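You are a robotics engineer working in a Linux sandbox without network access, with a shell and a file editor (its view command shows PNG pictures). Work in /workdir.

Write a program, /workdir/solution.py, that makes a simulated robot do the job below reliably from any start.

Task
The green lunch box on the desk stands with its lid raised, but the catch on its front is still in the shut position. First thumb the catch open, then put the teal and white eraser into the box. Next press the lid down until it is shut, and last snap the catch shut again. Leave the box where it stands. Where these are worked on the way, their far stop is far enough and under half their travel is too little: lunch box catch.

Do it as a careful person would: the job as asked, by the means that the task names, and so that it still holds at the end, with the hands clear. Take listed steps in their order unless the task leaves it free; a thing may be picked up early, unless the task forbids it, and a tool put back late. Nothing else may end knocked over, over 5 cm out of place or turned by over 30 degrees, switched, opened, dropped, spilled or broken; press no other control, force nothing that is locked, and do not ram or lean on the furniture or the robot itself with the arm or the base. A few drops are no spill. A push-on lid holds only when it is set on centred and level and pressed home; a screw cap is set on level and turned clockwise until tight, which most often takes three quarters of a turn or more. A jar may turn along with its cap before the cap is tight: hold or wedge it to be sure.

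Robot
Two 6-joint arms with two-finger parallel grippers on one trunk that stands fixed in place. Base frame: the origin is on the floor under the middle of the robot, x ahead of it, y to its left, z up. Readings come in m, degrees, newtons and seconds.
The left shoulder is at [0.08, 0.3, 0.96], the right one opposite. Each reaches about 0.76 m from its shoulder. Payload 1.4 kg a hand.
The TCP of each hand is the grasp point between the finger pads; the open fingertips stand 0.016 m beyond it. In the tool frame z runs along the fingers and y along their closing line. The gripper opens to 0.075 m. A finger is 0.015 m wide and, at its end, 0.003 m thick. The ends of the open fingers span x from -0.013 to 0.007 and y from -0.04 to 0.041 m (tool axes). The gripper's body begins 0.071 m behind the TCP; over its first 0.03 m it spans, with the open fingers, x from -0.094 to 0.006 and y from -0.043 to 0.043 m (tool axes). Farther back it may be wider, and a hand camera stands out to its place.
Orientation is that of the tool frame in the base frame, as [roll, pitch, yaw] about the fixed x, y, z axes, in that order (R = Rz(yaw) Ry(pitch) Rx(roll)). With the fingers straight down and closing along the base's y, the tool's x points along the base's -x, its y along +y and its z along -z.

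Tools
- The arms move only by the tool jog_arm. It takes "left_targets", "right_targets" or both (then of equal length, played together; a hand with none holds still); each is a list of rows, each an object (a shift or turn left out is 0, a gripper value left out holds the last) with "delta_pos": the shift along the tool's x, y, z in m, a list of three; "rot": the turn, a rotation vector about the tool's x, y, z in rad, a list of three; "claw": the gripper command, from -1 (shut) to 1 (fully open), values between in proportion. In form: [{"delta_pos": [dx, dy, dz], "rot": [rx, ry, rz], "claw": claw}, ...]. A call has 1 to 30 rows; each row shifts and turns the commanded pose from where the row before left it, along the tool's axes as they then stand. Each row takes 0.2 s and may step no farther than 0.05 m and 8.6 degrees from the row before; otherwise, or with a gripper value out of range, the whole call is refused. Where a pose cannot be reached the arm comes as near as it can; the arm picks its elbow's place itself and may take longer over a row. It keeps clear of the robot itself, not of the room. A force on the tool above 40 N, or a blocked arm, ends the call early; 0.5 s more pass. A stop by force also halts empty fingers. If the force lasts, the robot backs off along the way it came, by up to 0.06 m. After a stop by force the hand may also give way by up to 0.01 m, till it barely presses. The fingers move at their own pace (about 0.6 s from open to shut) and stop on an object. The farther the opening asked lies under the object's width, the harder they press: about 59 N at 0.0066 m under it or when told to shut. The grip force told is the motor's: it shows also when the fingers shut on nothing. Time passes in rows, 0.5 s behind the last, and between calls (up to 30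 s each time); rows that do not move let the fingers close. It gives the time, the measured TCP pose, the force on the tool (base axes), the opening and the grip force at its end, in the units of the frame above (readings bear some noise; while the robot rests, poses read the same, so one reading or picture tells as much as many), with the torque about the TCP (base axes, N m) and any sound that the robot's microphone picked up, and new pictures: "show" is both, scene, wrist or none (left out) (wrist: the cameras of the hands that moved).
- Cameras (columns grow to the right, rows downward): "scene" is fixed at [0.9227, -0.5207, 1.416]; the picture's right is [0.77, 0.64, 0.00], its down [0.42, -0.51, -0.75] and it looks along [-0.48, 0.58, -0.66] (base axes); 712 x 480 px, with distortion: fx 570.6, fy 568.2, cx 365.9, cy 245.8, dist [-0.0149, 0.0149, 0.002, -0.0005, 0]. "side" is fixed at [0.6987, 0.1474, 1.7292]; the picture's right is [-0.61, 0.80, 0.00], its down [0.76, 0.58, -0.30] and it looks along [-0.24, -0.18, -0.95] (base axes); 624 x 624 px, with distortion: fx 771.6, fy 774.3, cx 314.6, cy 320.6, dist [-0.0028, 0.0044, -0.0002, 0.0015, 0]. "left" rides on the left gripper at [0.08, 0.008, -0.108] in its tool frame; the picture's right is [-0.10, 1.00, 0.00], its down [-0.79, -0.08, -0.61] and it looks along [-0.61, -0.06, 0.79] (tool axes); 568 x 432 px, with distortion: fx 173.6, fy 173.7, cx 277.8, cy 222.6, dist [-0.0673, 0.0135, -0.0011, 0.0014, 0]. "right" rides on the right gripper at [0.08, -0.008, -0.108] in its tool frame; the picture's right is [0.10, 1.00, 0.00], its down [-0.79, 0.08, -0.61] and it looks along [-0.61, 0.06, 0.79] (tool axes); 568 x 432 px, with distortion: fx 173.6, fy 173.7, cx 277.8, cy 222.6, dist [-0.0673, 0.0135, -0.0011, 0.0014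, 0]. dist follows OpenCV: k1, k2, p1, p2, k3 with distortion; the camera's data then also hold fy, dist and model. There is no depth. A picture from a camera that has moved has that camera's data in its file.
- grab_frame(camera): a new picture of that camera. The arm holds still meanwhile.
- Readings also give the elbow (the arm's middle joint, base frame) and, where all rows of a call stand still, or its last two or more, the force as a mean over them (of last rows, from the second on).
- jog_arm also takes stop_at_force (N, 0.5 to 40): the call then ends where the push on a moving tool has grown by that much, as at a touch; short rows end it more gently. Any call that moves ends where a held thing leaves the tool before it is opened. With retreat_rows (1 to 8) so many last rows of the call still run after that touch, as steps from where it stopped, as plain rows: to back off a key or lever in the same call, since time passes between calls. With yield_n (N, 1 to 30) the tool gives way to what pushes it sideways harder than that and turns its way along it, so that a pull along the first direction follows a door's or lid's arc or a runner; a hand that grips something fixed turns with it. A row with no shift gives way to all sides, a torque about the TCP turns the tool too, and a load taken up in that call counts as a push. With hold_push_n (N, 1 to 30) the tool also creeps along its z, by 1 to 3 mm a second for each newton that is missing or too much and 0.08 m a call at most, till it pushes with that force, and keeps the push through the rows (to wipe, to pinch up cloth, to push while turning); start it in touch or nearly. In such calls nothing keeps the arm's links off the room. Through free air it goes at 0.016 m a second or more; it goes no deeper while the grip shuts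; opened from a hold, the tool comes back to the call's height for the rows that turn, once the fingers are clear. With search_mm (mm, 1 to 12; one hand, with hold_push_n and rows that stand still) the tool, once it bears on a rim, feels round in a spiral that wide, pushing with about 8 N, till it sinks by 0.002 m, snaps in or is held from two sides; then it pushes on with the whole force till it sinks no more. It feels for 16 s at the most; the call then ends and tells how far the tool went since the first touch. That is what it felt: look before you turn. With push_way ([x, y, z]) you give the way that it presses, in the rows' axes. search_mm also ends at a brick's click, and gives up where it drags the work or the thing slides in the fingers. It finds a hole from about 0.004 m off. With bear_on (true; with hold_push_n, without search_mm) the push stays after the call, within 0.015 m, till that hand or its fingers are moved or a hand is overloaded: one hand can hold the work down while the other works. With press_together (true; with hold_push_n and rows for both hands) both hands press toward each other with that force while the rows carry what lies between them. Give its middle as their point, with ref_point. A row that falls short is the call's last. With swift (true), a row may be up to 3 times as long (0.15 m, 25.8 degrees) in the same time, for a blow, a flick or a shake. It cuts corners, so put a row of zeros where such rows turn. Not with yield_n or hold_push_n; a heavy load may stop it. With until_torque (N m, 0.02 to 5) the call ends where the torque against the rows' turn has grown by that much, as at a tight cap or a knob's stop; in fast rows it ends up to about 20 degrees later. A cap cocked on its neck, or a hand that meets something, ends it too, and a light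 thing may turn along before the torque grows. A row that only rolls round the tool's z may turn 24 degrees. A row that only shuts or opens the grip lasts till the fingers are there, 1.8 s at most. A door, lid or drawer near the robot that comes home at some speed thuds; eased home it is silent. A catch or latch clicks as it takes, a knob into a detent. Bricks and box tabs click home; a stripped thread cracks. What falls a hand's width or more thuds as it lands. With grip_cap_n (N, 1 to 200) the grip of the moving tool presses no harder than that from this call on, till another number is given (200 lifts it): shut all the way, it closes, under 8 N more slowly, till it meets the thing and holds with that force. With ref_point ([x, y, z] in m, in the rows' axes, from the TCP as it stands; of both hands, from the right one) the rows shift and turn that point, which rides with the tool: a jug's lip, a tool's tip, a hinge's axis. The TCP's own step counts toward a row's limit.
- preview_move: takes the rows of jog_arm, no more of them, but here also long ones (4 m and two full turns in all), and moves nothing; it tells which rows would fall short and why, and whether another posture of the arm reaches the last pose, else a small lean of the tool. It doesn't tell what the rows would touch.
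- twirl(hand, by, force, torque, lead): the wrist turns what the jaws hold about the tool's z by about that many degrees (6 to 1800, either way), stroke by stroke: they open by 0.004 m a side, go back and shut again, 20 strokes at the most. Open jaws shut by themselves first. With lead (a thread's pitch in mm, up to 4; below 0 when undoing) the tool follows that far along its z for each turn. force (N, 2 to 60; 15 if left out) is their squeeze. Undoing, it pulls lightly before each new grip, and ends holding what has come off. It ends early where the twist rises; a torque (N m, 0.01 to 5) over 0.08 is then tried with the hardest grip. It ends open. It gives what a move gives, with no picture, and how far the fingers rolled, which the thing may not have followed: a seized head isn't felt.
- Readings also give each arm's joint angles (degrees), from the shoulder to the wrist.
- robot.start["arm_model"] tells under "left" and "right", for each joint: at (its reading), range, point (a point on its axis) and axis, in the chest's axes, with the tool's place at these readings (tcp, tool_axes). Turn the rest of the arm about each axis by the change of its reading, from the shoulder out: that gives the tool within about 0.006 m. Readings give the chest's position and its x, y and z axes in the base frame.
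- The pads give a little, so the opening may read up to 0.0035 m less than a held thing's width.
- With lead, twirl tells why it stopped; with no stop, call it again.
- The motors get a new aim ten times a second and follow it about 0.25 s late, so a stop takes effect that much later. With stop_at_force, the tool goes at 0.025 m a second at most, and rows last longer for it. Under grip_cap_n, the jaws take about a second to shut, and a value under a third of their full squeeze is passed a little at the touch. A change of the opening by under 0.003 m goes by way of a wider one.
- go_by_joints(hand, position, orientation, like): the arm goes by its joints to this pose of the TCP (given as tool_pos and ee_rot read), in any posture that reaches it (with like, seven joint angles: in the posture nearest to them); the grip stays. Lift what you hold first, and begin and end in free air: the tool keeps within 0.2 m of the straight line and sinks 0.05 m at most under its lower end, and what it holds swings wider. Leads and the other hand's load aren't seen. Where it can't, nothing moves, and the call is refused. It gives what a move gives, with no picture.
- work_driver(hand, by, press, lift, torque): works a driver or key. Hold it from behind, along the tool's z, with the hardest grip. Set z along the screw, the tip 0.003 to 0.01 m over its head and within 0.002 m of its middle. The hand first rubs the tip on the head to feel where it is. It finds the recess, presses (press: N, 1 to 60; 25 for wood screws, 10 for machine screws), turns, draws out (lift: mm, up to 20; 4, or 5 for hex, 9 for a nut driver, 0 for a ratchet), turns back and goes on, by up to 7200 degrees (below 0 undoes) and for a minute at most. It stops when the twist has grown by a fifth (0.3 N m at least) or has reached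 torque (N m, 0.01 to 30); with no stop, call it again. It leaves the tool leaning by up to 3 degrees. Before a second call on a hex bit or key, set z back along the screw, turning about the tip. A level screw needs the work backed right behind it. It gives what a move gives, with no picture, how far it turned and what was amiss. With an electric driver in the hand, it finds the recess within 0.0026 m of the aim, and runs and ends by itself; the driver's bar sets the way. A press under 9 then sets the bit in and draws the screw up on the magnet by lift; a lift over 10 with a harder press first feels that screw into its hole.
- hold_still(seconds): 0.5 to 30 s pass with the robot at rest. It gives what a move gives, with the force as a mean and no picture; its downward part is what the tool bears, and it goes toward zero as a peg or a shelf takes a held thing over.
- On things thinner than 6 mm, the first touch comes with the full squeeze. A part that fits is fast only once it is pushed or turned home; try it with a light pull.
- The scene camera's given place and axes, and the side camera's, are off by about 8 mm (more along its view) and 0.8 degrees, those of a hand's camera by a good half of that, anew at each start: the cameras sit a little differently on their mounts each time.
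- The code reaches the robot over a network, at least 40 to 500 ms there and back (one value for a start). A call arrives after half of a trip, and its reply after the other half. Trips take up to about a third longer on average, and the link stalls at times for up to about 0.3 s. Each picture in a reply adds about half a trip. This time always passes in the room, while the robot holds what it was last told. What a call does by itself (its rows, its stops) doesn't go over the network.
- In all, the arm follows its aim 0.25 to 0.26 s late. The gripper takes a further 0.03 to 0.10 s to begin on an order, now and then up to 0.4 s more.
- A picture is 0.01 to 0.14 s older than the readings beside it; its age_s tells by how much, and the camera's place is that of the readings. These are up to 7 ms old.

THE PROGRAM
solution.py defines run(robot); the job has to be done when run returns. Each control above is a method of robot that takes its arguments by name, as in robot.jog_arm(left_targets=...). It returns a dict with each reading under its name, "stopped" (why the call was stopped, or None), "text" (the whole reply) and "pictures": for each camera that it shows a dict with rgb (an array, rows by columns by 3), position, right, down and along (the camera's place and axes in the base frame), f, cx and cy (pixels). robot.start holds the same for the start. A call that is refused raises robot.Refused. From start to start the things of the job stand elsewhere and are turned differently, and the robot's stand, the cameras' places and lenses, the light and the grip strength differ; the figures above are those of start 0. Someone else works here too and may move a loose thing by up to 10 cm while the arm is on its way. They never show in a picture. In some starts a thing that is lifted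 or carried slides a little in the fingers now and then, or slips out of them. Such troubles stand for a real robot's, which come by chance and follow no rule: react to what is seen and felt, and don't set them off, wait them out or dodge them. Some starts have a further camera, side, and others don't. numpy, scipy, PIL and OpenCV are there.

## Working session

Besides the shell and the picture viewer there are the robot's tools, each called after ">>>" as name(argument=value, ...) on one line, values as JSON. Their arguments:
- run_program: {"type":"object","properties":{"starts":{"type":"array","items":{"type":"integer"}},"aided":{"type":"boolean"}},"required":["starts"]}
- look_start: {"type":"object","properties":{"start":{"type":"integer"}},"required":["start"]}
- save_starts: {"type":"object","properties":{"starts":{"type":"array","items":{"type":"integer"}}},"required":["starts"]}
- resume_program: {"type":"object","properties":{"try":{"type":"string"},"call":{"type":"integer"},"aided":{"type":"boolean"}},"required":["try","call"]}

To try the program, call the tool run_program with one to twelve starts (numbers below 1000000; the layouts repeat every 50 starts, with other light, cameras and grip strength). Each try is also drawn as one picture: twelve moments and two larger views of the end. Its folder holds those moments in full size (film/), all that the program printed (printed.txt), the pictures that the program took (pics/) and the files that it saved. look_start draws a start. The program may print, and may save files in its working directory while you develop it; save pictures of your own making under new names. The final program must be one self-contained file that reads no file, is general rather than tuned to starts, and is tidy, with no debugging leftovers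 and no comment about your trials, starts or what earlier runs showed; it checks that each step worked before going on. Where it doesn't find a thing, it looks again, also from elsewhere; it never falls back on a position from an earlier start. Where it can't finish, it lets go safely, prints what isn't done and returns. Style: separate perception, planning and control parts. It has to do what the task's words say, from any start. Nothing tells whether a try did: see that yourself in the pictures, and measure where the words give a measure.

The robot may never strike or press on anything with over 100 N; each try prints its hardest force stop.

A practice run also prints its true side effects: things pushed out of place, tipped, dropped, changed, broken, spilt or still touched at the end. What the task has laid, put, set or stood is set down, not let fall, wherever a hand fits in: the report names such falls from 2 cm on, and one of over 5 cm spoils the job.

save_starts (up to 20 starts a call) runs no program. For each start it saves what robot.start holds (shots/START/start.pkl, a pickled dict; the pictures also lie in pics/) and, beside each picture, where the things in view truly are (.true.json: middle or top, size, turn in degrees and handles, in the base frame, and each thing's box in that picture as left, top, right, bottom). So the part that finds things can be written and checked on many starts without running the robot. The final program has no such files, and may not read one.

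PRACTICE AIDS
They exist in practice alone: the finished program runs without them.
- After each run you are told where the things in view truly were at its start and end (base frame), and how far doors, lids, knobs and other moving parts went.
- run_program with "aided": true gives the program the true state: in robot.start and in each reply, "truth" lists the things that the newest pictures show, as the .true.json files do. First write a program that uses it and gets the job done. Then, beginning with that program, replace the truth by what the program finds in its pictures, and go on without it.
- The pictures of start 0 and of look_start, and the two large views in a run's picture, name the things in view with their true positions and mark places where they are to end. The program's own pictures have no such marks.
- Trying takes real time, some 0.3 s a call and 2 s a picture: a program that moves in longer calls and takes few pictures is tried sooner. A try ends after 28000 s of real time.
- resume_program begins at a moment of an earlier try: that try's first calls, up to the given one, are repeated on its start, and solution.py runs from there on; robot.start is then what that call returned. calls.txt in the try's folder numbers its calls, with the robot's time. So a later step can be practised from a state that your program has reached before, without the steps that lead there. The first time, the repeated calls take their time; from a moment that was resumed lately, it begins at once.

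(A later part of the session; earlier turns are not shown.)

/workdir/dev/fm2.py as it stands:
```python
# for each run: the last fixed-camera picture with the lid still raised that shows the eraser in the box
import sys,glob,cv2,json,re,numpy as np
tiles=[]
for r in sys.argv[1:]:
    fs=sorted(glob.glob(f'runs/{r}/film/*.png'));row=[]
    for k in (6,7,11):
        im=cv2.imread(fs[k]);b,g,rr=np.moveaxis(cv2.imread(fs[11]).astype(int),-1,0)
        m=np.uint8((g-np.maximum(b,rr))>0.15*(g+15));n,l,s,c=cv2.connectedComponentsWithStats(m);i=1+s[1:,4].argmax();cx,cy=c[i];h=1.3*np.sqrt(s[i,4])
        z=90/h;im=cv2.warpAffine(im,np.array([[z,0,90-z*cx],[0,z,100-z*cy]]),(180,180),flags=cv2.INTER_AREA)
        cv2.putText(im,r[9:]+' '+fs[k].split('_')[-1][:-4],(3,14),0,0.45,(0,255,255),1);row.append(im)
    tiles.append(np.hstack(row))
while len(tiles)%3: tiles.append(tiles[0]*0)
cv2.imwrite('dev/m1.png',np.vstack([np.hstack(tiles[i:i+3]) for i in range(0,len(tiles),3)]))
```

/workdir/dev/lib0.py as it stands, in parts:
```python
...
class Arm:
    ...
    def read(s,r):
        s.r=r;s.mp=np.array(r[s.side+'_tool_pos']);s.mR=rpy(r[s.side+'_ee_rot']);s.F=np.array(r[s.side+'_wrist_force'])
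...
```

>>> run_program(starts=[743,744,746,719,722,723,729,730,731,733,734,735], aided=false)

```text
start 743: the program ran to its end; ended at 390 s after 150 calls; force stops 0; side effects: none; picture: runs/048_start743/film.png
truly, at the start (base frame, m): lunch box catch middle [0.338, -0.098, 0.807], turned to 0.0 degrees (shut 0.0, open 80.0); eraser middle [0.531, 0.085, 0.766], turned 175.0 degrees; lunch box middle [0.416, -0.088, 0.781], turned -83.0 degrees; lunch box lid middle [0.489, -0.079, 0.881], turned to 75.0 degrees (shut 0.0, open 105.0); toy car middle [0.604, 0.39, 0.773], turned -70.0 degrees; front wheel middle [0.611, 0.37, 0.766], turned to 0.0 degrees (shut 0.0, open 360.0); rear wheel middle [0.597, 0.41, 0.766], turned to 0.0 degrees (shut 0.0, open 360.0); coin middle [0.65, 0.25, 0.761], turned -90.0 degrees; tumbler middle [0.68, -0.27, 0.806], turned -90.0 degrees; letter block middle [0.714, 0.35, 0.777], turned -102.0 degrees; pencil middle [0.664, 0.09, 0.764], turned -8.0 degrees; coin middle [0.73, 0.25, 0.761], turned -90.0 degrees; sponge middle [0.67, -0.51, 0.778]; coin middle [0.74, 0.195, 0.761], turned -90.0 degrees; water bottle middle [0.78, -0.37, 0.866], turned -90.0 degrees; notebook middle [0.679, -0.05, 0.766], turned -86.0 degrees
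truly, at the end (base frame, m): lunch box catch middle [0.336, -0.1, 0.807], turned to 0.0 degrees (shut 0.0, open 80.0); lunch box middle [0.414, -0.09, 0.781], turned -83.0 degrees; lunch box lid middle [0.411, -0.09, 0.827], turned to -0.0 degrees (shut 0.0, open 105.0); rear wheel middle [0.597, 0.41, 0.766], turned to 0.0 degrees (shut 0.0, open 360.0); toy car middle [0.604, 0.39, 0.773], turned -70.0 degrees; front wheel middle [0.611, 0.37, 0.766], turned to 0.0 degrees (shut 0.0, open 360.0); coin middle [0.65, 0.25, 0.761], turned -90.0 degrees; tumbler middle [0.68, -0.27, 0.806], turned -90.0 degrees; sponge middle [0.67, -0.51, 0.778]; letter block middle [0.714, 0.35, 0.777], turned -102.0 degrees; baseball cap middle [0.695, 0.537, 0.811], turned -65.0 degrees
truly, parts that move: lunch box catch turns from 0 (shut) to 80 (open) degrees: 0 at the start, 0 to 80 on the way, 0 at the end; lunch box lid turns from 0 (shut) to 105 (open) degrees: 75 at the start, -0 to 105 on the way, -0 at the end; front wheel turns from 0 (shut) to 360 (open) degrees: 0 at the start, 0 to 0 on the way, 0 at the end; rear wheel turns from 0 (shut) to 360 (open) degrees: 0 at the start, 0 to 0 on the way, 0 at the end
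Done: the eraser is in the lunch box, and lid and catch are shut.

start 744: the program ran to its end; ended at 298 s after 153 calls; force stops 0; side effects: none; picture: runs/048_start744/film.png
truly, at the start (base frame, m): lunch box catch middle [0.549, -0.219, 0.807], turned to 0.0 degrees (shut 0.0, open 80.0); eraser middle [0.526, 0.109, 0.766], turned -12.0 degrees; lunch box middle [0.627, -0.217, 0.781], turned -88.0 degrees; lunch box lid middle [0.701, -0.215, 0.881], turned to 75.0 degrees (shut 0.0, open 105.0); coin middle [0.75, 0.2, 0.761], turned -90.0 degrees; tumbler middle [0.78, -0.32, 0.806], turned -90.0 degrees; toy car middle [0.798, 0.34, 0.773], turned -70.0 degrees; front wheel middle [0.805, 0.32, 0.766], turned to 0.0 degrees (shut 0.0, open 360.0)
truly, at the end (base frame, m): lunch box catch middle [0.546, -0.219, 0.807], turned to 0.0 degrees (shut 0.0, open 80.0); lunch box middle [0.624, -0.217, 0.781], turned -89.0 degrees; lunch box lid middle [0.622, -0.217, 0.827], turned to -0.0 degrees (shut 0.0, open 105.0)
truly, parts that move: lunch box catch turns from 0 (shut) to 80 (open) degrees: 0 at the start, 0 to 80 on the way, 0 at the end; lunch box lid turns from 0 (shut) to 105 (open) degrees: 75 at the start, -0 to 105 on the way, -0 at the end; front wheel turns from 0 (shut) to 360 (open) degrees: 0 at the start, 0 to 0 on the way, 0 at the end; rear wheel turns from 0 (shut) to 360 (open) degrees: 0 at the start, 0 to 0 on the way, 0 at the end; right hutch drawer slides from 0 (shut) to 150 (open) mm: 0 at the start, 0 to 0 on the way, 0 at the end; radio tuning knob turns from 0 (shut) to 270 (open) degrees: 0 at the start, 0 to 0 on the way, 0 at the end; radio volume knob turns from 0 (shut) to 270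 (open) degrees: 0 at the start, 0 to 0 on the way, 0 at the end
Done: the eraser is in the lunch box, and lid and catch are shut.

start 746: the program ran to its end; ended at 385 s after 180 calls; force stops 0; side effects: none; picture: runs/048_start746/film.png
truly, at the start (base frame, m): lunch box catch middle [0.54, -0.284, 0.807], turned to 0.0 degrees (shut 0.0, open 80.0); eraser middle [0.691, 0.085, 0.766], turned -70.0 degrees; lunch box middle [0.618, -0.274, 0.781], turned -83.0 degrees; lunch box lid middle [0.691, -0.265, 0.881], turned to 75.0 degrees (shut 0.0, open 105.0); coin middle [0.75, 0.2, 0.761], turned -90.0 degrees; tumbler middle [0.78, -0.32, 0.806], turned -90.0 degrees; rear wheel middle [0.782, 0.36, 0.766], turned to 0.0 degrees (shut 0.0, open 360.0); toy car middle [0.789, 0.34, 0.773], turned -70.0 degrees; front wheel middle [0.796, 0.32, 0.766], turned to 0.0 degrees (shut 0.0, open 360.0)
truly, at the end (base frame, m): lunch box catch middle [0.539, -0.283, 0.807], turned to 0.0 degrees (shut 0.0, open 80.0); lunch box middle [0.617, -0.273, 0.781], turned -83.0 degrees; lunch box lid middle [0.614, -0.274, 0.827], turned to -0.0 degrees (shut 0.0, open 105.0)
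truly, parts that move: lunch box catch turns from 0 (shut) to 80 (open) degrees: 0 at the start, 0 to 80 on the way, 0 at the end; lunch box lid turns from 0 (shut) to 105 (open) degrees: 75 at the start, -0 to 105 on the way, -0 at the end; rear wheel turns from 0 (shut) to 360 (open) degrees: 0 at the start, 0 to 0 on the way, 0 at the end; front wheel turns from 0 (shut) to 360 (open) degrees: 0 at the start, 0 to 0 on the way, 0 at the end; desk fan vanes turns from 0 (shut) to 180 (open) degrees: 0 at the start, 0 to 0 on the way, 0 at the end; radio tuning knob turns from 0 (shut) to 270 (open) degrees: 0 at the start, 0 to 0 on the way, 0 at the end; right hutch drawer slides from 0 (shut) to 150 (open) mm: 0 at the start, 0 to 0 on the way, 0 at the end; radio volume knob turns from 0 (shut) to 270 (open) degrees: 0 at the start, 0 to 0 on the way, 0 at the end
Done: the eraser is in the lunch box, and lid and catch are shut.

start 719: the program ran to its end; ended at 370 s after 156 calls; force stops 0; side effects: none; picture: runs/048_start719/film.png
truly, at the start (base frame, m): lunch box catch middle [0.425, -0.1, 0.807], turned to 0.0 degrees (shut 0.0, open 80.0); eraser middle [0.454, 0.123, 0.766], turned -116.0 degrees; lunch box middle [0.502, -0.085, 0.781], turned -79.0 degrees; lunch box lid middle [0.574, -0.071, 0.881], turned to 75.0 degrees (shut 0.0, open 105.0); coin middle [0.65, 0.25, 0.761], turned -90.0 degrees; tumbler middle [0.68, -0.27, 0.806], turned -90.0 degrees; toy car middle [0.688, 0.39, 0.773], turned -70.0 degrees; rear wheel middle [0.681, 0.41, 0.766], turned to 0.0 degrees (shut 0.0, open 360.0); front wheel middle [0.695, 0.37, 0.766], turned to 0.0 degrees (shut 0.0, open 360.0); coin middle [0.73, 0.25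, 0.761], turned -90.0 degrees; sponge middle [0.67, -0.51, 0.778]; coin middle [0.74, 0.195, 0.761], turned -90.0 degrees; water bottle middle [0.78, -0.37, 0.866], turned -90.0 degrees; letter block middle [0.798, 0.35, 0.777], turned -102.0 degrees; pencil middle [0.748, 0.09, 0.764], turned -8.0 degrees; pen pot middle [0.82, -0.25, 0.809], turned -90.0 degrees
truly, at the end (base frame, m): lunch box catch middle [0.427, -0.1, 0.807], turned to 0.0 degrees (shut 0.0, open 80.0); lunch box middle [0.504, -0.085, 0.781], turned -79.0 degrees; lunch box lid middle [0.501, -0.086, 0.827], turned to -0.0 degrees (shut 0.0, open 105.0); coin middle [0.65, 0.25, 0.761], turned -90.0 degrees; rear wheel middle [0.681, 0.41, 0.766], turned to 0.0 degrees (shut 0.0, open 360.0); toy car middle [0.688, 0.39, 0.773], turned -70.0 degrees; tumbler middle [0.68, -0.27, 0.806], turned -90.0 degrees; front wheel middle [0.695, 0.37, 0.766], turned to 0.0 degrees (shut 0.0, open 360.0); sponge middle [0.67, -0.51, 0.778]; coin middle [0.73, 0.25, 0.761], turned -90.0 degrees
truly, parts that move: lunch box catch turns from 0 (shut) to 80 (open) degrees: 0 at the start, 0 to 80 on the way, 0 at the end; lunch box lid turns from 0 (shut) to 105 (open) degrees: 75 at the start, -0 to 105 on the way, -0 at the end; rear wheel turns from 0 (shut) to 360 (open) degrees: 0 at the start, 0 to 0 on the way, 0 at the end; front wheel turns from 0 (shut) to 360 (open) degrees: 0 at the start, 0 to 0 on the way, 0 at the end
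Done: the eraser is in the lunch box, and lid and catch are shut.

start 722: the program ran to its end; ended at 301 s after 149 calls; force stops 0; side effects: none; picture: runs/048_start722/film.png
truly, at the start (base frame, m): lunch box catch middle [0.429, -0.09, 0.807], turned to 0.0 degrees (shut 0.0, open 80.0); eraser middle [0.465, 0.241, 0.766], turned -163.0 degrees; lunch box middle [0.507, -0.091, 0.781], turned -91.0 degrees; lunch box lid middle [0.581, -0.092, 0.881], turned to 75.0 degrees (shut 0.0, open 105.0); toy car middle [0.677, 0.39, 0.773], turned -70.0 degrees; rear wheel middle [0.67, 0.41, 0.766], turned to 0.0 degrees (shut 0.0, open 360.0); front wheel middle [0.684, 0.37, 0.766], turned to 0.0 degrees (shut 0.0, open 360.0); coin middle [0.7, 0.25, 0.761], turned -90.0 degrees; tumbler middle [0.73, -0.27, 0.806], turned -90.0 degrees; sponge middle [0.72, -0.51, 0.778]; coin middle [0.78, 0.25, 0.761], turned -90.0 degrees; letter block middle [0.787, 0.35, 0.777], turned -102.0 degrees; pencil middle [0.737, 0.09, 0.764], turned -8.0 degrees; coin middle [0.79, 0.195, 0.761], turned -90.0 degrees; water bottle middle [0.83, -0.37, 0.866], turned -90.0 degrees; lid middle [0.83, -0.37, 0.97], turned -90.0 degrees
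truly, at the end (base frame, m): lunch box catch middle [0.427, -0.094, 0.807], turned to 0.0 degrees (shut 0.0, open 80.0); lunch box middle [0.505, -0.093, 0.781], turned -90.0 degrees; lunch box lid middle [0.503, -0.093, 0.827], turned to -0.0 degrees (shut 0.0, open 105.0); rear wheel middle [0.67, 0.41, 0.766], turned to 0.0 degrees (shut 0.0, open 360.0); toy car middle [0.677, 0.39, 0.773], turned -70.0 degrees; front wheel middle [0.684, 0.37, 0.766], turned to 0.0 degrees (shut 0.0, open 360.0); coin middle [0.7, 0.25, 0.761], turned -90.0 degrees; tumbler middle [0.73, -0.27, 0.806], turned -90.0 degrees; sponge middle [0.72, -0.51, 0.778]
truly, parts that move: lunch box catch turns from 0 (shut) to 80 (open) degrees: 0 at the start, 0 to 80 on the way, 0 at the end; lunch box lid turns from 0 (shut) to 105 (open) degrees: 75 at the start, -0 to 105 on the way, -0 at the end; rear wheel turns from 0 (shut) to 360 (open) degrees: 0 at the start, 0 to 0 on the way, 0 at the end; front wheel turns from 0 (shut) to 360 (open) degrees: 0 at the start, 0 to 0 on the way, 0 at the end
Done: the eraser is in the lunch box, and lid and catch are shut.

start 723: the program ran to its end; ended at 307 s after 152 calls; force stops 0; side effects: none; picture: runs/048_start723/film.png
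truly, at the start (base frame, m): lunch box catch middle [0.515, -0.062, 0.807], turned to 0.0 degrees (shut 0.0, open 80.0); eraser middle [0.466, 0.234, 0.766], turned 146.0 degrees; lunch box middle [0.593, -0.056, 0.781], turned -86.0 degrees; lunch box lid middle [0.667, -0.05, 0.881], turned to 75.0 degrees (shut 0.0, open 105.0); coin middle [0.7, 0.3, 0.761], turned -90.0 degrees; tumbler middle [0.73, -0.22, 0.806], turned -90.0 degrees; sponge middle [0.72, -0.46, 0.778]; toy car middle [0.754, 0.44, 0.773], turned -70.0 degrees; front wheel middle [0.761, 0.42, 0.766], turned to 0.0 degrees (shut 0.0, open 360.0); rear wheel middle [0.747, 0.46, 0.766], turned to 0.0 degrees (shut 0.0, open 360.0); coin middle [0.78, 0.3, 0.761], turned -90.0 degrees; coin middle [0.79, 0.245, 0.761], turned -90.0 degrees; water bottle middle [0.83, -0.32, 0.866], turned -90.0 degrees; lid middle [0.83, -0.32, 0.97], turned -90.0 degrees
truly, at the end (base frame, m): lunch box catch middle [0.514, -0.062, 0.807], turned to 0.0 degrees (shut 0.0, open 80.0); lunch box middle [0.593, -0.057, 0.781], turned -86.0 degrees; lunch box lid middle [0.59, -0.057, 0.827], turned to -0.0 degrees (shut 0.0, open 105.0); coin middle [0.7, 0.3, 0.761], turned -90.0 degrees; sponge middle [0.72, -0.46, 0.778]; tumbler middle [0.73, -0.22, 0.806], turned -90.0 degrees
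truly, parts that move: lunch box catch turns from 0 (shut) to 80 (open) degrees: 0 at the start, 0 to 80 on the way, 0 at the end; lunch box lid turns from 0 (shut) to 105 (open) degrees: 75 at the start, -0 to 105 on the way, -0 at the end; front wheel turns from 0 (shut) to 360 (open) degrees: 0 at the start, 0 to 0 on the way, 0 at the end; rear wheel turns from 0 (shut) to 360 (open) degrees: 0 at the start, 0 to 0 on the way, 0 at the end; radio volume knob turns from 0 (shut) to 270 (open) degrees: 0 at the start, 0 to 0 on the way, 0 at the end; right hutch drawer slides from 0 (shut) to 150 (open) mm: 0 at the start, 0 to 0 on the way, 0 at the end
Done: the eraser is in the lunch box, and lid and catch are shut.

start 729: the program ran to its end; ended at 307 s after 151 calls; force stops 0; side effects: none; picture: runs/048_start729/film.png
truly, at the start (base frame, m): lunch box catch middle [0.536, -0.1, 0.807], turned to 0.0 degrees (shut 0.0, open 80.0); eraser middle [0.575, 0.134, 0.766], turned -12.0 degrees; lunch box middle [0.614, -0.1, 0.781], turned -90.0 degrees; lunch box lid middle [0.688, -0.1, 0.881], turned to 75.0 degrees (shut 0.0, open 105.0); coin middle [0.7, 0.25, 0.761], turned -90.0 degrees; tumbler middle [0.73, -0.27, 0.806], turned -90.0 degrees; toy car middle [0.764, 0.39, 0.773], turned -70.0 degrees; rear wheel middle [0.757, 0.41, 0.766], turned to 0.0 degrees (shut 0.0, open 360.0); front wheel middle [0.771, 0.37, 0.766], turned to 0.0 degrees (shut 0.0, open 360.0); sponge middle [0.72, -0.51, 0.778]; coin middle [0.78, 0.25, 0.761], turned -90.0 degrees; coin middle [0.79, 0.195, 0.761], turned -90.0 degrees; water bottle middle [0.83, -0.37, 0.866], turned -90.0 degrees
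truly, at the end (base frame, m): lunch box catch middle [0.534, -0.1, 0.807], turned to 0.0 degrees (shut 0.0, open 80.0); lunch box middle [0.612, -0.1, 0.781], turned -90.0 degrees; lunch box lid middle [0.61, -0.1, 0.827], turned to -0.0 degrees (shut 0.0, open 105.0); coin middle [0.7, 0.25, 0.761], turned -90.0 degrees; tumbler middle [0.73, -0.27, 0.806], turned -90.0 degrees; sponge middle [0.72, -0.51, 0.778]
truly, parts that move: lunch box catch turns from 0 (shut) to 80 (open) degrees: 0 at the start, 0 to 80 on the way, 0 at the end; lunch box lid turns from 0 (shut) to 105 (open) degrees: 75 at the start, -0 to 105 on the way, -0 at the end; rear wheel turns from 0 (shut) to 360 (open) degrees: 0 at the start, 0 to 0 on the way, 0 at the end; front wheel turns from 0 (shut) to 360 (open) degrees: 0 at the start, 0 to 0 on the way, 0 at the end; radio volume knob turns from 0 (shut) to 270 (open) degrees: 0 at the start, 0 to 0 on the way, 0 at the end; radio tuning knob turns from 0 (shut) to 270 (open) degrees: 0 at the start, 0 to 0 on the way, 0 at the end; right hutch drawer slides from 0 (shut) to 150 (open) mm: 0 at the start, 0 to 0 on the way, 0 at the end
Done: the eraser is in the lunch box, and lid and catch are shut.

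start 730: the program ran to its end; ended at 322 s after 153 calls; force stops 0; side effects: none; picture: runs/048_start730/film.png
truly, at the start (base frame, m): lunch box catch middle [0.434, -0.154, 0.807], turned to 0.0 degrees (shut 0.0, open 80.0); eraser middle [0.502, 0.117, 0.766], turned -42.0 degrees; lunch box middle [0.511, -0.169, 0.781], turned -101.0 degrees; lunch box lid middle [0.583, -0.183, 0.881], turned to 75.0 degrees (shut 0.0, open 105.0); coin middle [0.7, 0.3, 0.761], turned -90.0 degrees; tumbler middle [0.73, -0.22, 0.806], turned -90.0 degrees; toy car middle [0.721, 0.44, 0.773], turned -70.0 degrees; sponge middle [0.72, -0.46, 0.778]; front wheel middle [0.728, 0.42, 0.766], turned to 0.0 degrees (shut 0.0, open 360.0); rear wheel middle [0.714, 0.46, 0.766], turned to 0.0 degrees (shut 0.0, open 360.0); coin middle [0.78, 0.3, 0.761], turned -90.0 degrees; coin middle [0.79, 0.245, 0.761], turned -90.0 degrees; water bottle middle [0.83, -0.32, 0.866], turned -90.0 degrees; pencil middle [0.781, 0.14, 0.764], turned -8.0 degrees; lid middle [0.83, -0.32, 0.97], turned -90.0 degrees
truly, at the end (base frame, m): lunch box catch middle [0.434, -0.154, 0.807], turned to 0.0 degrees (shut 0.0, open 80.0); lunch box middle [0.511, -0.169, 0.781], turned -102.0 degrees; lunch box lid middle [0.508, -0.169, 0.827], turned to -0.0 degrees (shut 0.0, open 105.0); coin middle [0.7, 0.3, 0.761], turned -90.0 degrees; toy car middle [0.721, 0.44, 0.773], turned -70.0 degrees; sponge middle [0.72, -0.46, 0.778]; front wheel middle [0.728, 0.42, 0.766], turned to 0.0 degrees (shut 0.0, open 360.0); tumbler middle [0.73, -0.22, 0.806], turned -90.0 degrees
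truly, parts that move: lunch box catch turns from 0 (shut) to 80 (open) degrees: 0 at the start, 0 to 80 on the way, 0 at the end; lunch box lid turns from 0 (shut) to 105 (open) degrees: 75 at the start, -0 to 105 on the way, -0 at the end; front wheel turns from 0 (shut) to 360 (open) degrees: 0 at the start, 0 to 0 on the way, 0 at the end; rear wheel turns from 0 (shut) to 360 (open) degrees: 0 at the start, 0 to 0 on the way, 0 at the end; desk fan speed dial turns from 0 (shut) to 120 (open) degrees: 0 at the start, 0 to 0 on the way, 0 at the end
Done: the eraser is in the lunch box, and lid and catch are shut.

start 731: the program ran to its end; ended at 308 s after 150 calls; force stops 0; side effects: none; picture: runs/048_start731/film.png
truly, at the start (base frame, m): lunch box catch middle [0.453, -0.121, 0.807], turned to 0.0 degrees (shut 0.0, open 80.0); eraser middle [0.515, 0.228, 0.766], turned -39.0 degrees; lunch box middle [0.531, -0.126, 0.781], turned -94.0 degrees; lunch box lid middle [0.605, -0.131, 0.881], turned to 75.0 degrees (shut 0.0, open 105.0); coin middle [0.7, 0.25, 0.761], turned -90.0 degrees; tumbler middle [0.73, -0.27, 0.806], turned -90.0 degrees; toy car middle [0.73, 0.39, 0.773], turned -70.0 degrees; rear wheel middle [0.723, 0.41, 0.766], turned to 0.0 degrees (shut 0.0, open 360.0); front wheel middle [0.737, 0.37, 0.766], turned to 0.0 degrees (shut 0.0, open 360.0); sponge middle [0.72, -0.51, 0.778]; coin middle [0.78, 0.25, 0.761], turned -90.0 degrees; coin middle [0.79, 0.195, 0.761], turned -90.0 degrees; water bottle middle [0.83, -0.37, 0.866], turned -90.0 degrees; lid middle [0.83, -0.37, 0.97], turned -90.0 degrees
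truly, at the end (base frame, m): lunch box catch middle [0.452, -0.121, 0.807], turned to 0.0 degrees (shut 0.0, open 80.0); lunch box middle [0.53, -0.126, 0.781], turned -94.0 degrees; lunch box lid middle [0.528, -0.126, 0.827], turned to -0.0 degrees (shut 0.0, open 105.0); coin middle [0.7, 0.25, 0.761], turned -90.0 degrees; rear wheel middle [0.723, 0.41, 0.766], turned to 0.0 degrees (shut 0.0, open 360.0); toy car middle [0.73, 0.39, 0.773], turned -70.0 degrees; tumbler middle [0.73, -0.27, 0.806], turned -90.0 degrees; front wheel middle [0.737, 0.37, 0.766], turned to 0.0 degrees (shut 0.0, open 360.0); sponge middle [0.72, -0.51, 0.778]
truly, parts that move: lunch box catch turns from 0 (shut) to 80 (open) degrees: 0 at the start, 0 to 80 on the way, 0 at the end; lunch box lid turns from 0 (shut) to 105 (open) degrees: 75 at the start, -0 to 105 on the way, -0 at the end; rear wheel turns from 0 (shut) to 360 (open) degrees: 0 at the start, 0 to 0 on the way, 0 at the end; front wheel turns from 0 (shut) to 360 (open) degrees: 0 at the start, 0 to 0 on the way, 0 at the end
Done: the eraser is in the lunch box, and lid and catch are shut.

start 733: the program ran to its end; ended at 320 s after 162 calls; force stops 0; side effects: none; picture: runs/048_start733/film.png
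truly, at the start (base frame, m): lunch box catch middle [0.516, -0.1, 0.807], turned to 0.0 degrees (shut 0.0, open 80.0); eraser middle [0.484, 0.089, 0.766], turned -174.0 degrees; lunch box middle [0.594, -0.1, 0.781], turned -90.0 degrees; lunch box lid middle [0.668, -0.1, 0.881], turned to 75.0 degrees (shut 0.0, open 105.0); coin middle [0.7, 0.25, 0.761], turned -90.0 degrees; tumbler middle [0.73, -0.27, 0.806], turned -90.0 degrees; toy car middle [0.744, 0.39, 0.773], turned -70.0 degrees; rear wheel middle [0.737, 0.41, 0.766], turned to 0.0 degrees (shut 0.0, open 360.0); front wheel middle [0.751, 0.37, 0.766], turned to 0.0 degrees (shut 0.0, open 360.0); sponge middle [0.72, -0.51, 0.778]; coin middle [0.78, 0.25, 0.761], turned -90.0 degrees; coin middle [0.79, 0.195, 0.761], turned -90.0 degrees; water bottle middle [0.83, -0.37, 0.866], turned -90.0 degrees; lid middle [0.83, -0.37, 0.97], turned -90.0 degrees
truly, at the end (base frame, m): lunch box catch middle [0.515, -0.1, 0.807], turned to 0.0 degrees (shut 0.0, open 80.0); lunch box middle [0.593, -0.101, 0.781], turned -91.0 degrees; lunch box lid middle [0.59, -0.101, 0.827], turned to -0.0 degrees (shut 0.0, open 105.0); coin middle [0.7, 0.25, 0.761], turned -90.0 degrees; tumbler middle [0.73, -0.27, 0.806], turned -90.0 degrees; toy car middle [0.744, 0.39, 0.773], turned -70.0 degrees; sponge middle [0.72, -0.51, 0.778]
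truly, parts that move: lunch box catch turns from 0 (shut) to 80 (open) degrees: 0 at the start, 0 to 80 on the way, 0 at the end; lunch box lid turns from 0 (shut) to 105 (open) degrees: 75 at the start, -0 to 105 on the way, -0 at the end; rear wheel turns from 0 (shut) to 360 (open) degrees: 0 at the start, 0 to 0 on the way, 0 at the end; front wheel turns from 0 (shut) to 360 (open) degrees: 0 at the start, 0 to 0 on the way, 0 at the end; radio volume knob turns from 0 (shut) to 270 (open) degrees: 0 at the start, 0 to 0 on the way, 0 at the end; right hutch drawer slides from 0 (shut) to 150 (open) mm: 0 at the start, 0 to 0 on the way, 0 at the end
Done: the eraser is in the lunch box, and lid and catch are shut.

start 734: the program ran to its end; ended at 373 s after 154 calls; force stops 0; side effects: none; picture: runs/048_start734/film.png
truly, at the start (base frame, m): lunch box catch middle [0.454, -0.127, 0.807], turned to 0.0 degrees (shut 0.0, open 80.0); eraser middle [0.57, 0.241, 0.766], turned 100.0 degrees; lunch box middle [0.531, -0.113, 0.781], turned -80.0 degrees; lunch box lid middle [0.604, -0.1, 0.881], turned to 75.0 degrees (shut 0.0, open 105.0); coin middle [0.75, 0.3, 0.761], turned -90.0 degrees; toy car middle [0.75, 0.388, 0.773], turned -70.0 degrees; rear wheel middle [0.743, 0.408, 0.766], turned to 0.0 degrees (shut 0.0, open 360.0); front wheel middle [0.757, 0.368, 0.766], turned to 0.0 degrees (shut 0.0, open 360.0); tumbler middle [0.78, -0.22, 0.806], turned -90.0 degrees; sponge middle [0.77, -0.46, 0.778]
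truly, at the end (base frame, m): lunch box catch middle [0.455, -0.128, 0.807], turned to 0.0 degrees (shut 0.0, open 80.0); lunch box middle [0.532, -0.115, 0.781], turned -80.0 degrees; lunch box lid middle [0.53, -0.115, 0.827], turned to -0.0 degrees (shut 0.0, open 105.0); rear wheel middle [0.743, 0.408, 0.766], turned to 0.0 degrees (shut 0.0, open 360.0); toy car middle [0.75, 0.388, 0.773], turned -70.0 degrees
truly, parts that move: lunch box catch turns from 0 (shut) to 80 (open) degrees: 0 at the start, 0 to 80 on the way, 0 at the end; lunch box lid turns from 0 (shut) to 105 (open) degrees: 75 at the start, -0 to 105 on the way, -0 at the end; rear wheel turns from 0 (shut) to 360 (open) degrees: 0 at the start, 0 to 0 on the way, 0 at the end; front wheel turns from 0 (shut) to 360 (open) degrees: 0 at the start, 0 to 0 on the way, 0 at the end
Done: the eraser is in the lunch box, and lid and catch are shut.

start 735: the program ran to its end; ended at 346 s after 146 calls; force stops 0; side effects: none; picture: runs/048_start735/film.png
truly, at the start (base frame, m): lunch box catch middle [0.535, -0.05, 0.807], turned to 0.0 degrees (shut 0.0, open 80.0); eraser middle [0.535, 0.236, 0.766], turned -147.0 degrees; lunch box middle [0.613, -0.05, 0.781], turned -90.0 degrees; lunch box lid middle [0.687, -0.05, 0.881], turned to 75.0 degrees (shut 0.0, open 105.0); coin middle [0.7, 0.3, 0.761], turned -90.0 degrees; tumbler middle [0.73, -0.22, 0.806], turned -90.0 degrees; sponge middle [0.72, -0.46, 0.778]; coin middle [0.78, 0.3, 0.761], turned -90.0 degrees; toy car middle [0.763, 0.44, 0.773], turned -70.0 degrees; front wheel middle [0.77, 0.42, 0.766], turned to 0.0 degrees (shut 0.0, open 360.0); rear wheel middle [0.756, 0.46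, 0.766], turned to 0.0 degrees (shut 0.0, open 360.0); coin middle [0.79, 0.245, 0.761], turned -90.0 degrees; water bottle middle [0.83, -0.32, 0.866], turned -90.0 degrees; lid middle [0.83, -0.32, 0.97], turned -90.0 degrees
truly, at the end (base frame, m): lunch box catch middle [0.535, -0.05, 0.807], turned to 0.0 degrees (shut 0.0, open 80.0); lunch box middle [0.613, -0.05, 0.781], turned -90.0 degrees; lunch box lid middle [0.611, -0.05, 0.827], turned to -0.0 degrees (shut 0.0, open 105.0); coin middle [0.7, 0.3, 0.761], turned -90.0 degrees; sponge middle [0.72, -0.46, 0.778]
truly, parts that move: lunch box catch turns from 0 (shut) to 80 (open) degrees: 0 at the start, 0 to 80 on the way, 0 at the end; lunch box lid turns from 0 (shut) to 105 (open) degrees: 75 at the start, -0 to 105 on the way, -0 at the end; front wheel turns from 0 (shut) to 360 (open) degrees: 0 at the start, 0 to 0 on the way, 0 at the end; rear wheel turns from 0 (shut) to 360 (open) degrees: 0 at the start, 0 to 0 on the way, 0 at the end; radio volume knob turns from 0 (shut) to 270 (open) degrees: 0 at the start, 0 to 0 on the way, 0 at the end; radio tuning knob turns from 0 (shut) to 270 (open) degrees: 0 at the start, 0 to 0 on the way, 0 at the end; right hutch drawer slides from 0 (shut) to 150 (open) mm: 0 at the start, 0 to 0 on the way, 0 at the end
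Done: the eraser is in the lunch box, and lid and catch are shut.
```

```bash
cd /workdir && cmp solution.py dev/solution_v5.py && cmp solution.py runs/048_start743/solution.py && echo "solution.py is the tested file" && ls runs | tail -13 | tr '\n' ' ' && cat runs/048_*/printed.txt | sort | uniq -c && python3 dev/fm2.py $(ls runs | grep ^048)
```

```text
solution.py is the tested file
047_start615 048_start719 048_start722 048_start723 048_start729 048_start730 048_start731 048_start733 048_start734 048_start735 048_start743 048_start744 048_start746      12 Done: the eraser is in the lunch box, and lid and catch are shut.
```

View /workdir/dev/m1.png

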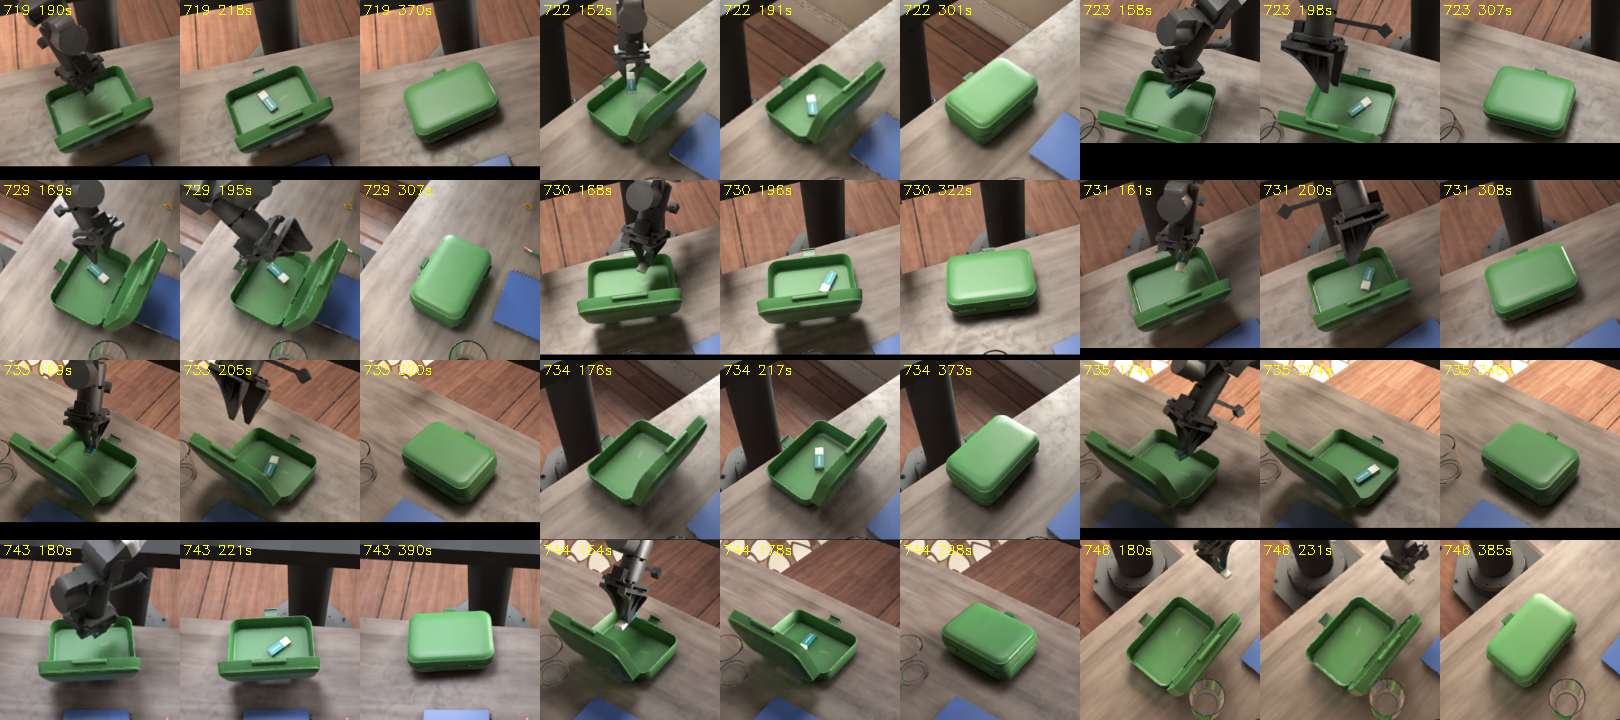

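View /workdir/runs/048_start746/film.png

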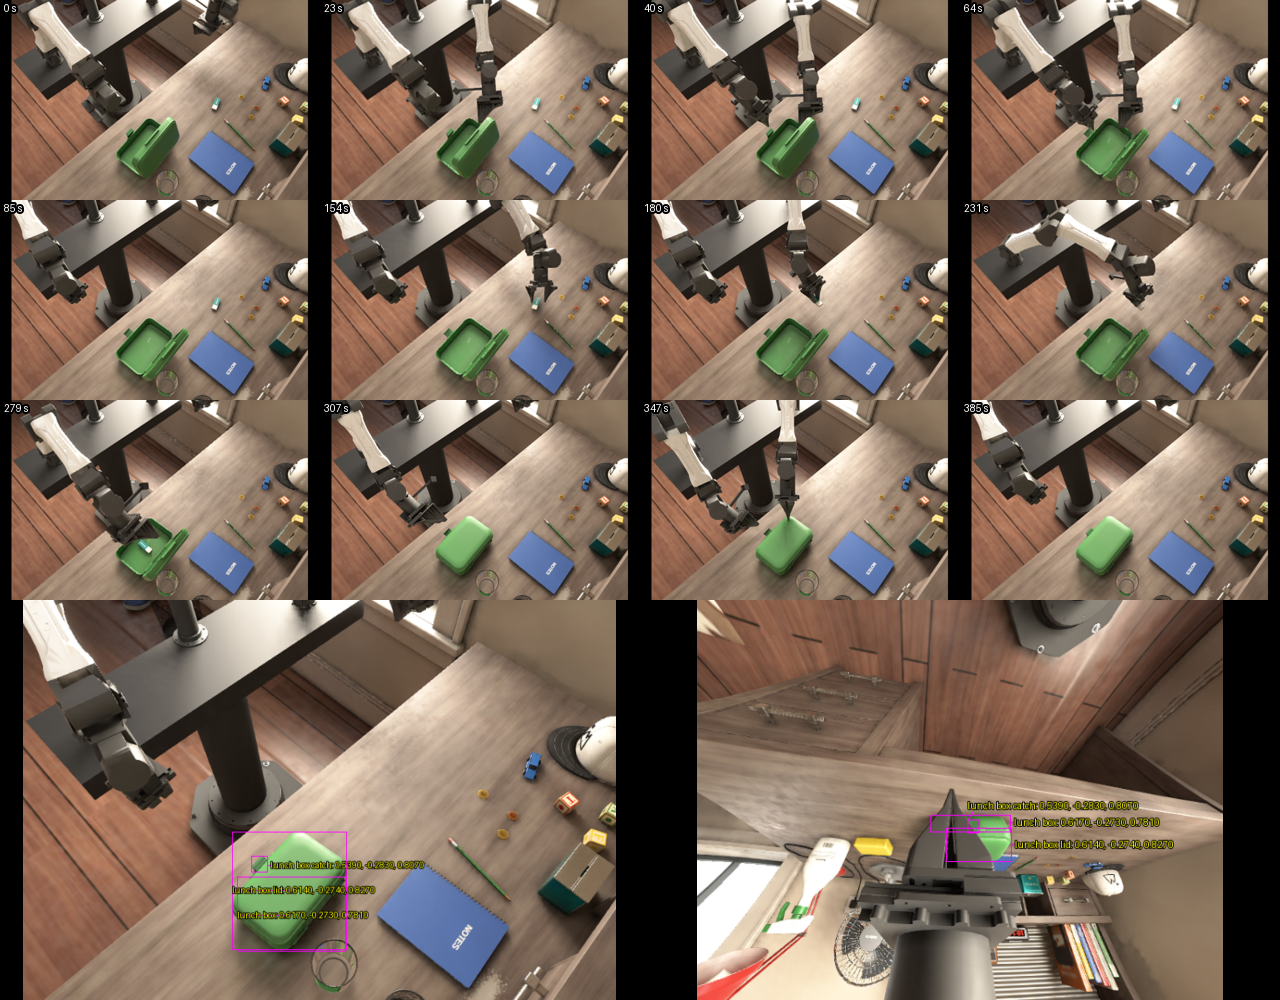

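```bash
cd /workdir && grep -nE "open\(|pickle|truth|imwrite|\.save|import os|import sys|time\.sleep" solution.py; echo "--- comments"; grep -nE "^\s*#" solution.py | grep -v -- "-----"; echo "--- prints"; grep -n "print(" solution.py; echo "--- long lines"; awk 'length>100' solution.py | wc -l; grep -niE "\b(trial|start [0-9]|earlier run|debug|layout|todo)\b" solution.py; python3 - <<'E'
import ast,re
src=open('/workdir/solution.py').read();t=ast.parse(src)
names=[n.name for n in ast.walk(t) if isinstance(n,(ast.FunctionDef,ast.ClassDef))]+re.findall(r'\b[A-Z][A-Z_]{2,}\b',src)
print('used once:',sorted({n for n in names if len(re.findall(r'\b'+n+r'\b',src))==1 and not n.startswith('__')}))
E
```

```text
698:        before = self.saved()
721:        before = self.saved()
821:        before, sightings = self.saved(), sorted(sightings, key=lambda seen: -seen.score)
--- comments
30:# Geometry
123:# Models of the things and of the robot
277:# Perception
840:# Planning
1294:# Control
1478:# The job
1535:    # Looking
1579:    # Getting about
1670:    # The catch
1747:    # The eraser
1828:    # The lid
--- prints
1512:                    print(f"Could not yet {name}: {trouble}.")
1886:        print(f"Not done: {', '.join(name for name, _ in job.steps)} ({reason}).")
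1892:        print("Done: the eraser is in the lunch box, and lid and catch are shut.")
--- long lines
0
used once: ['CC_STAT_AREA', 'INTER_LINEAR']
```

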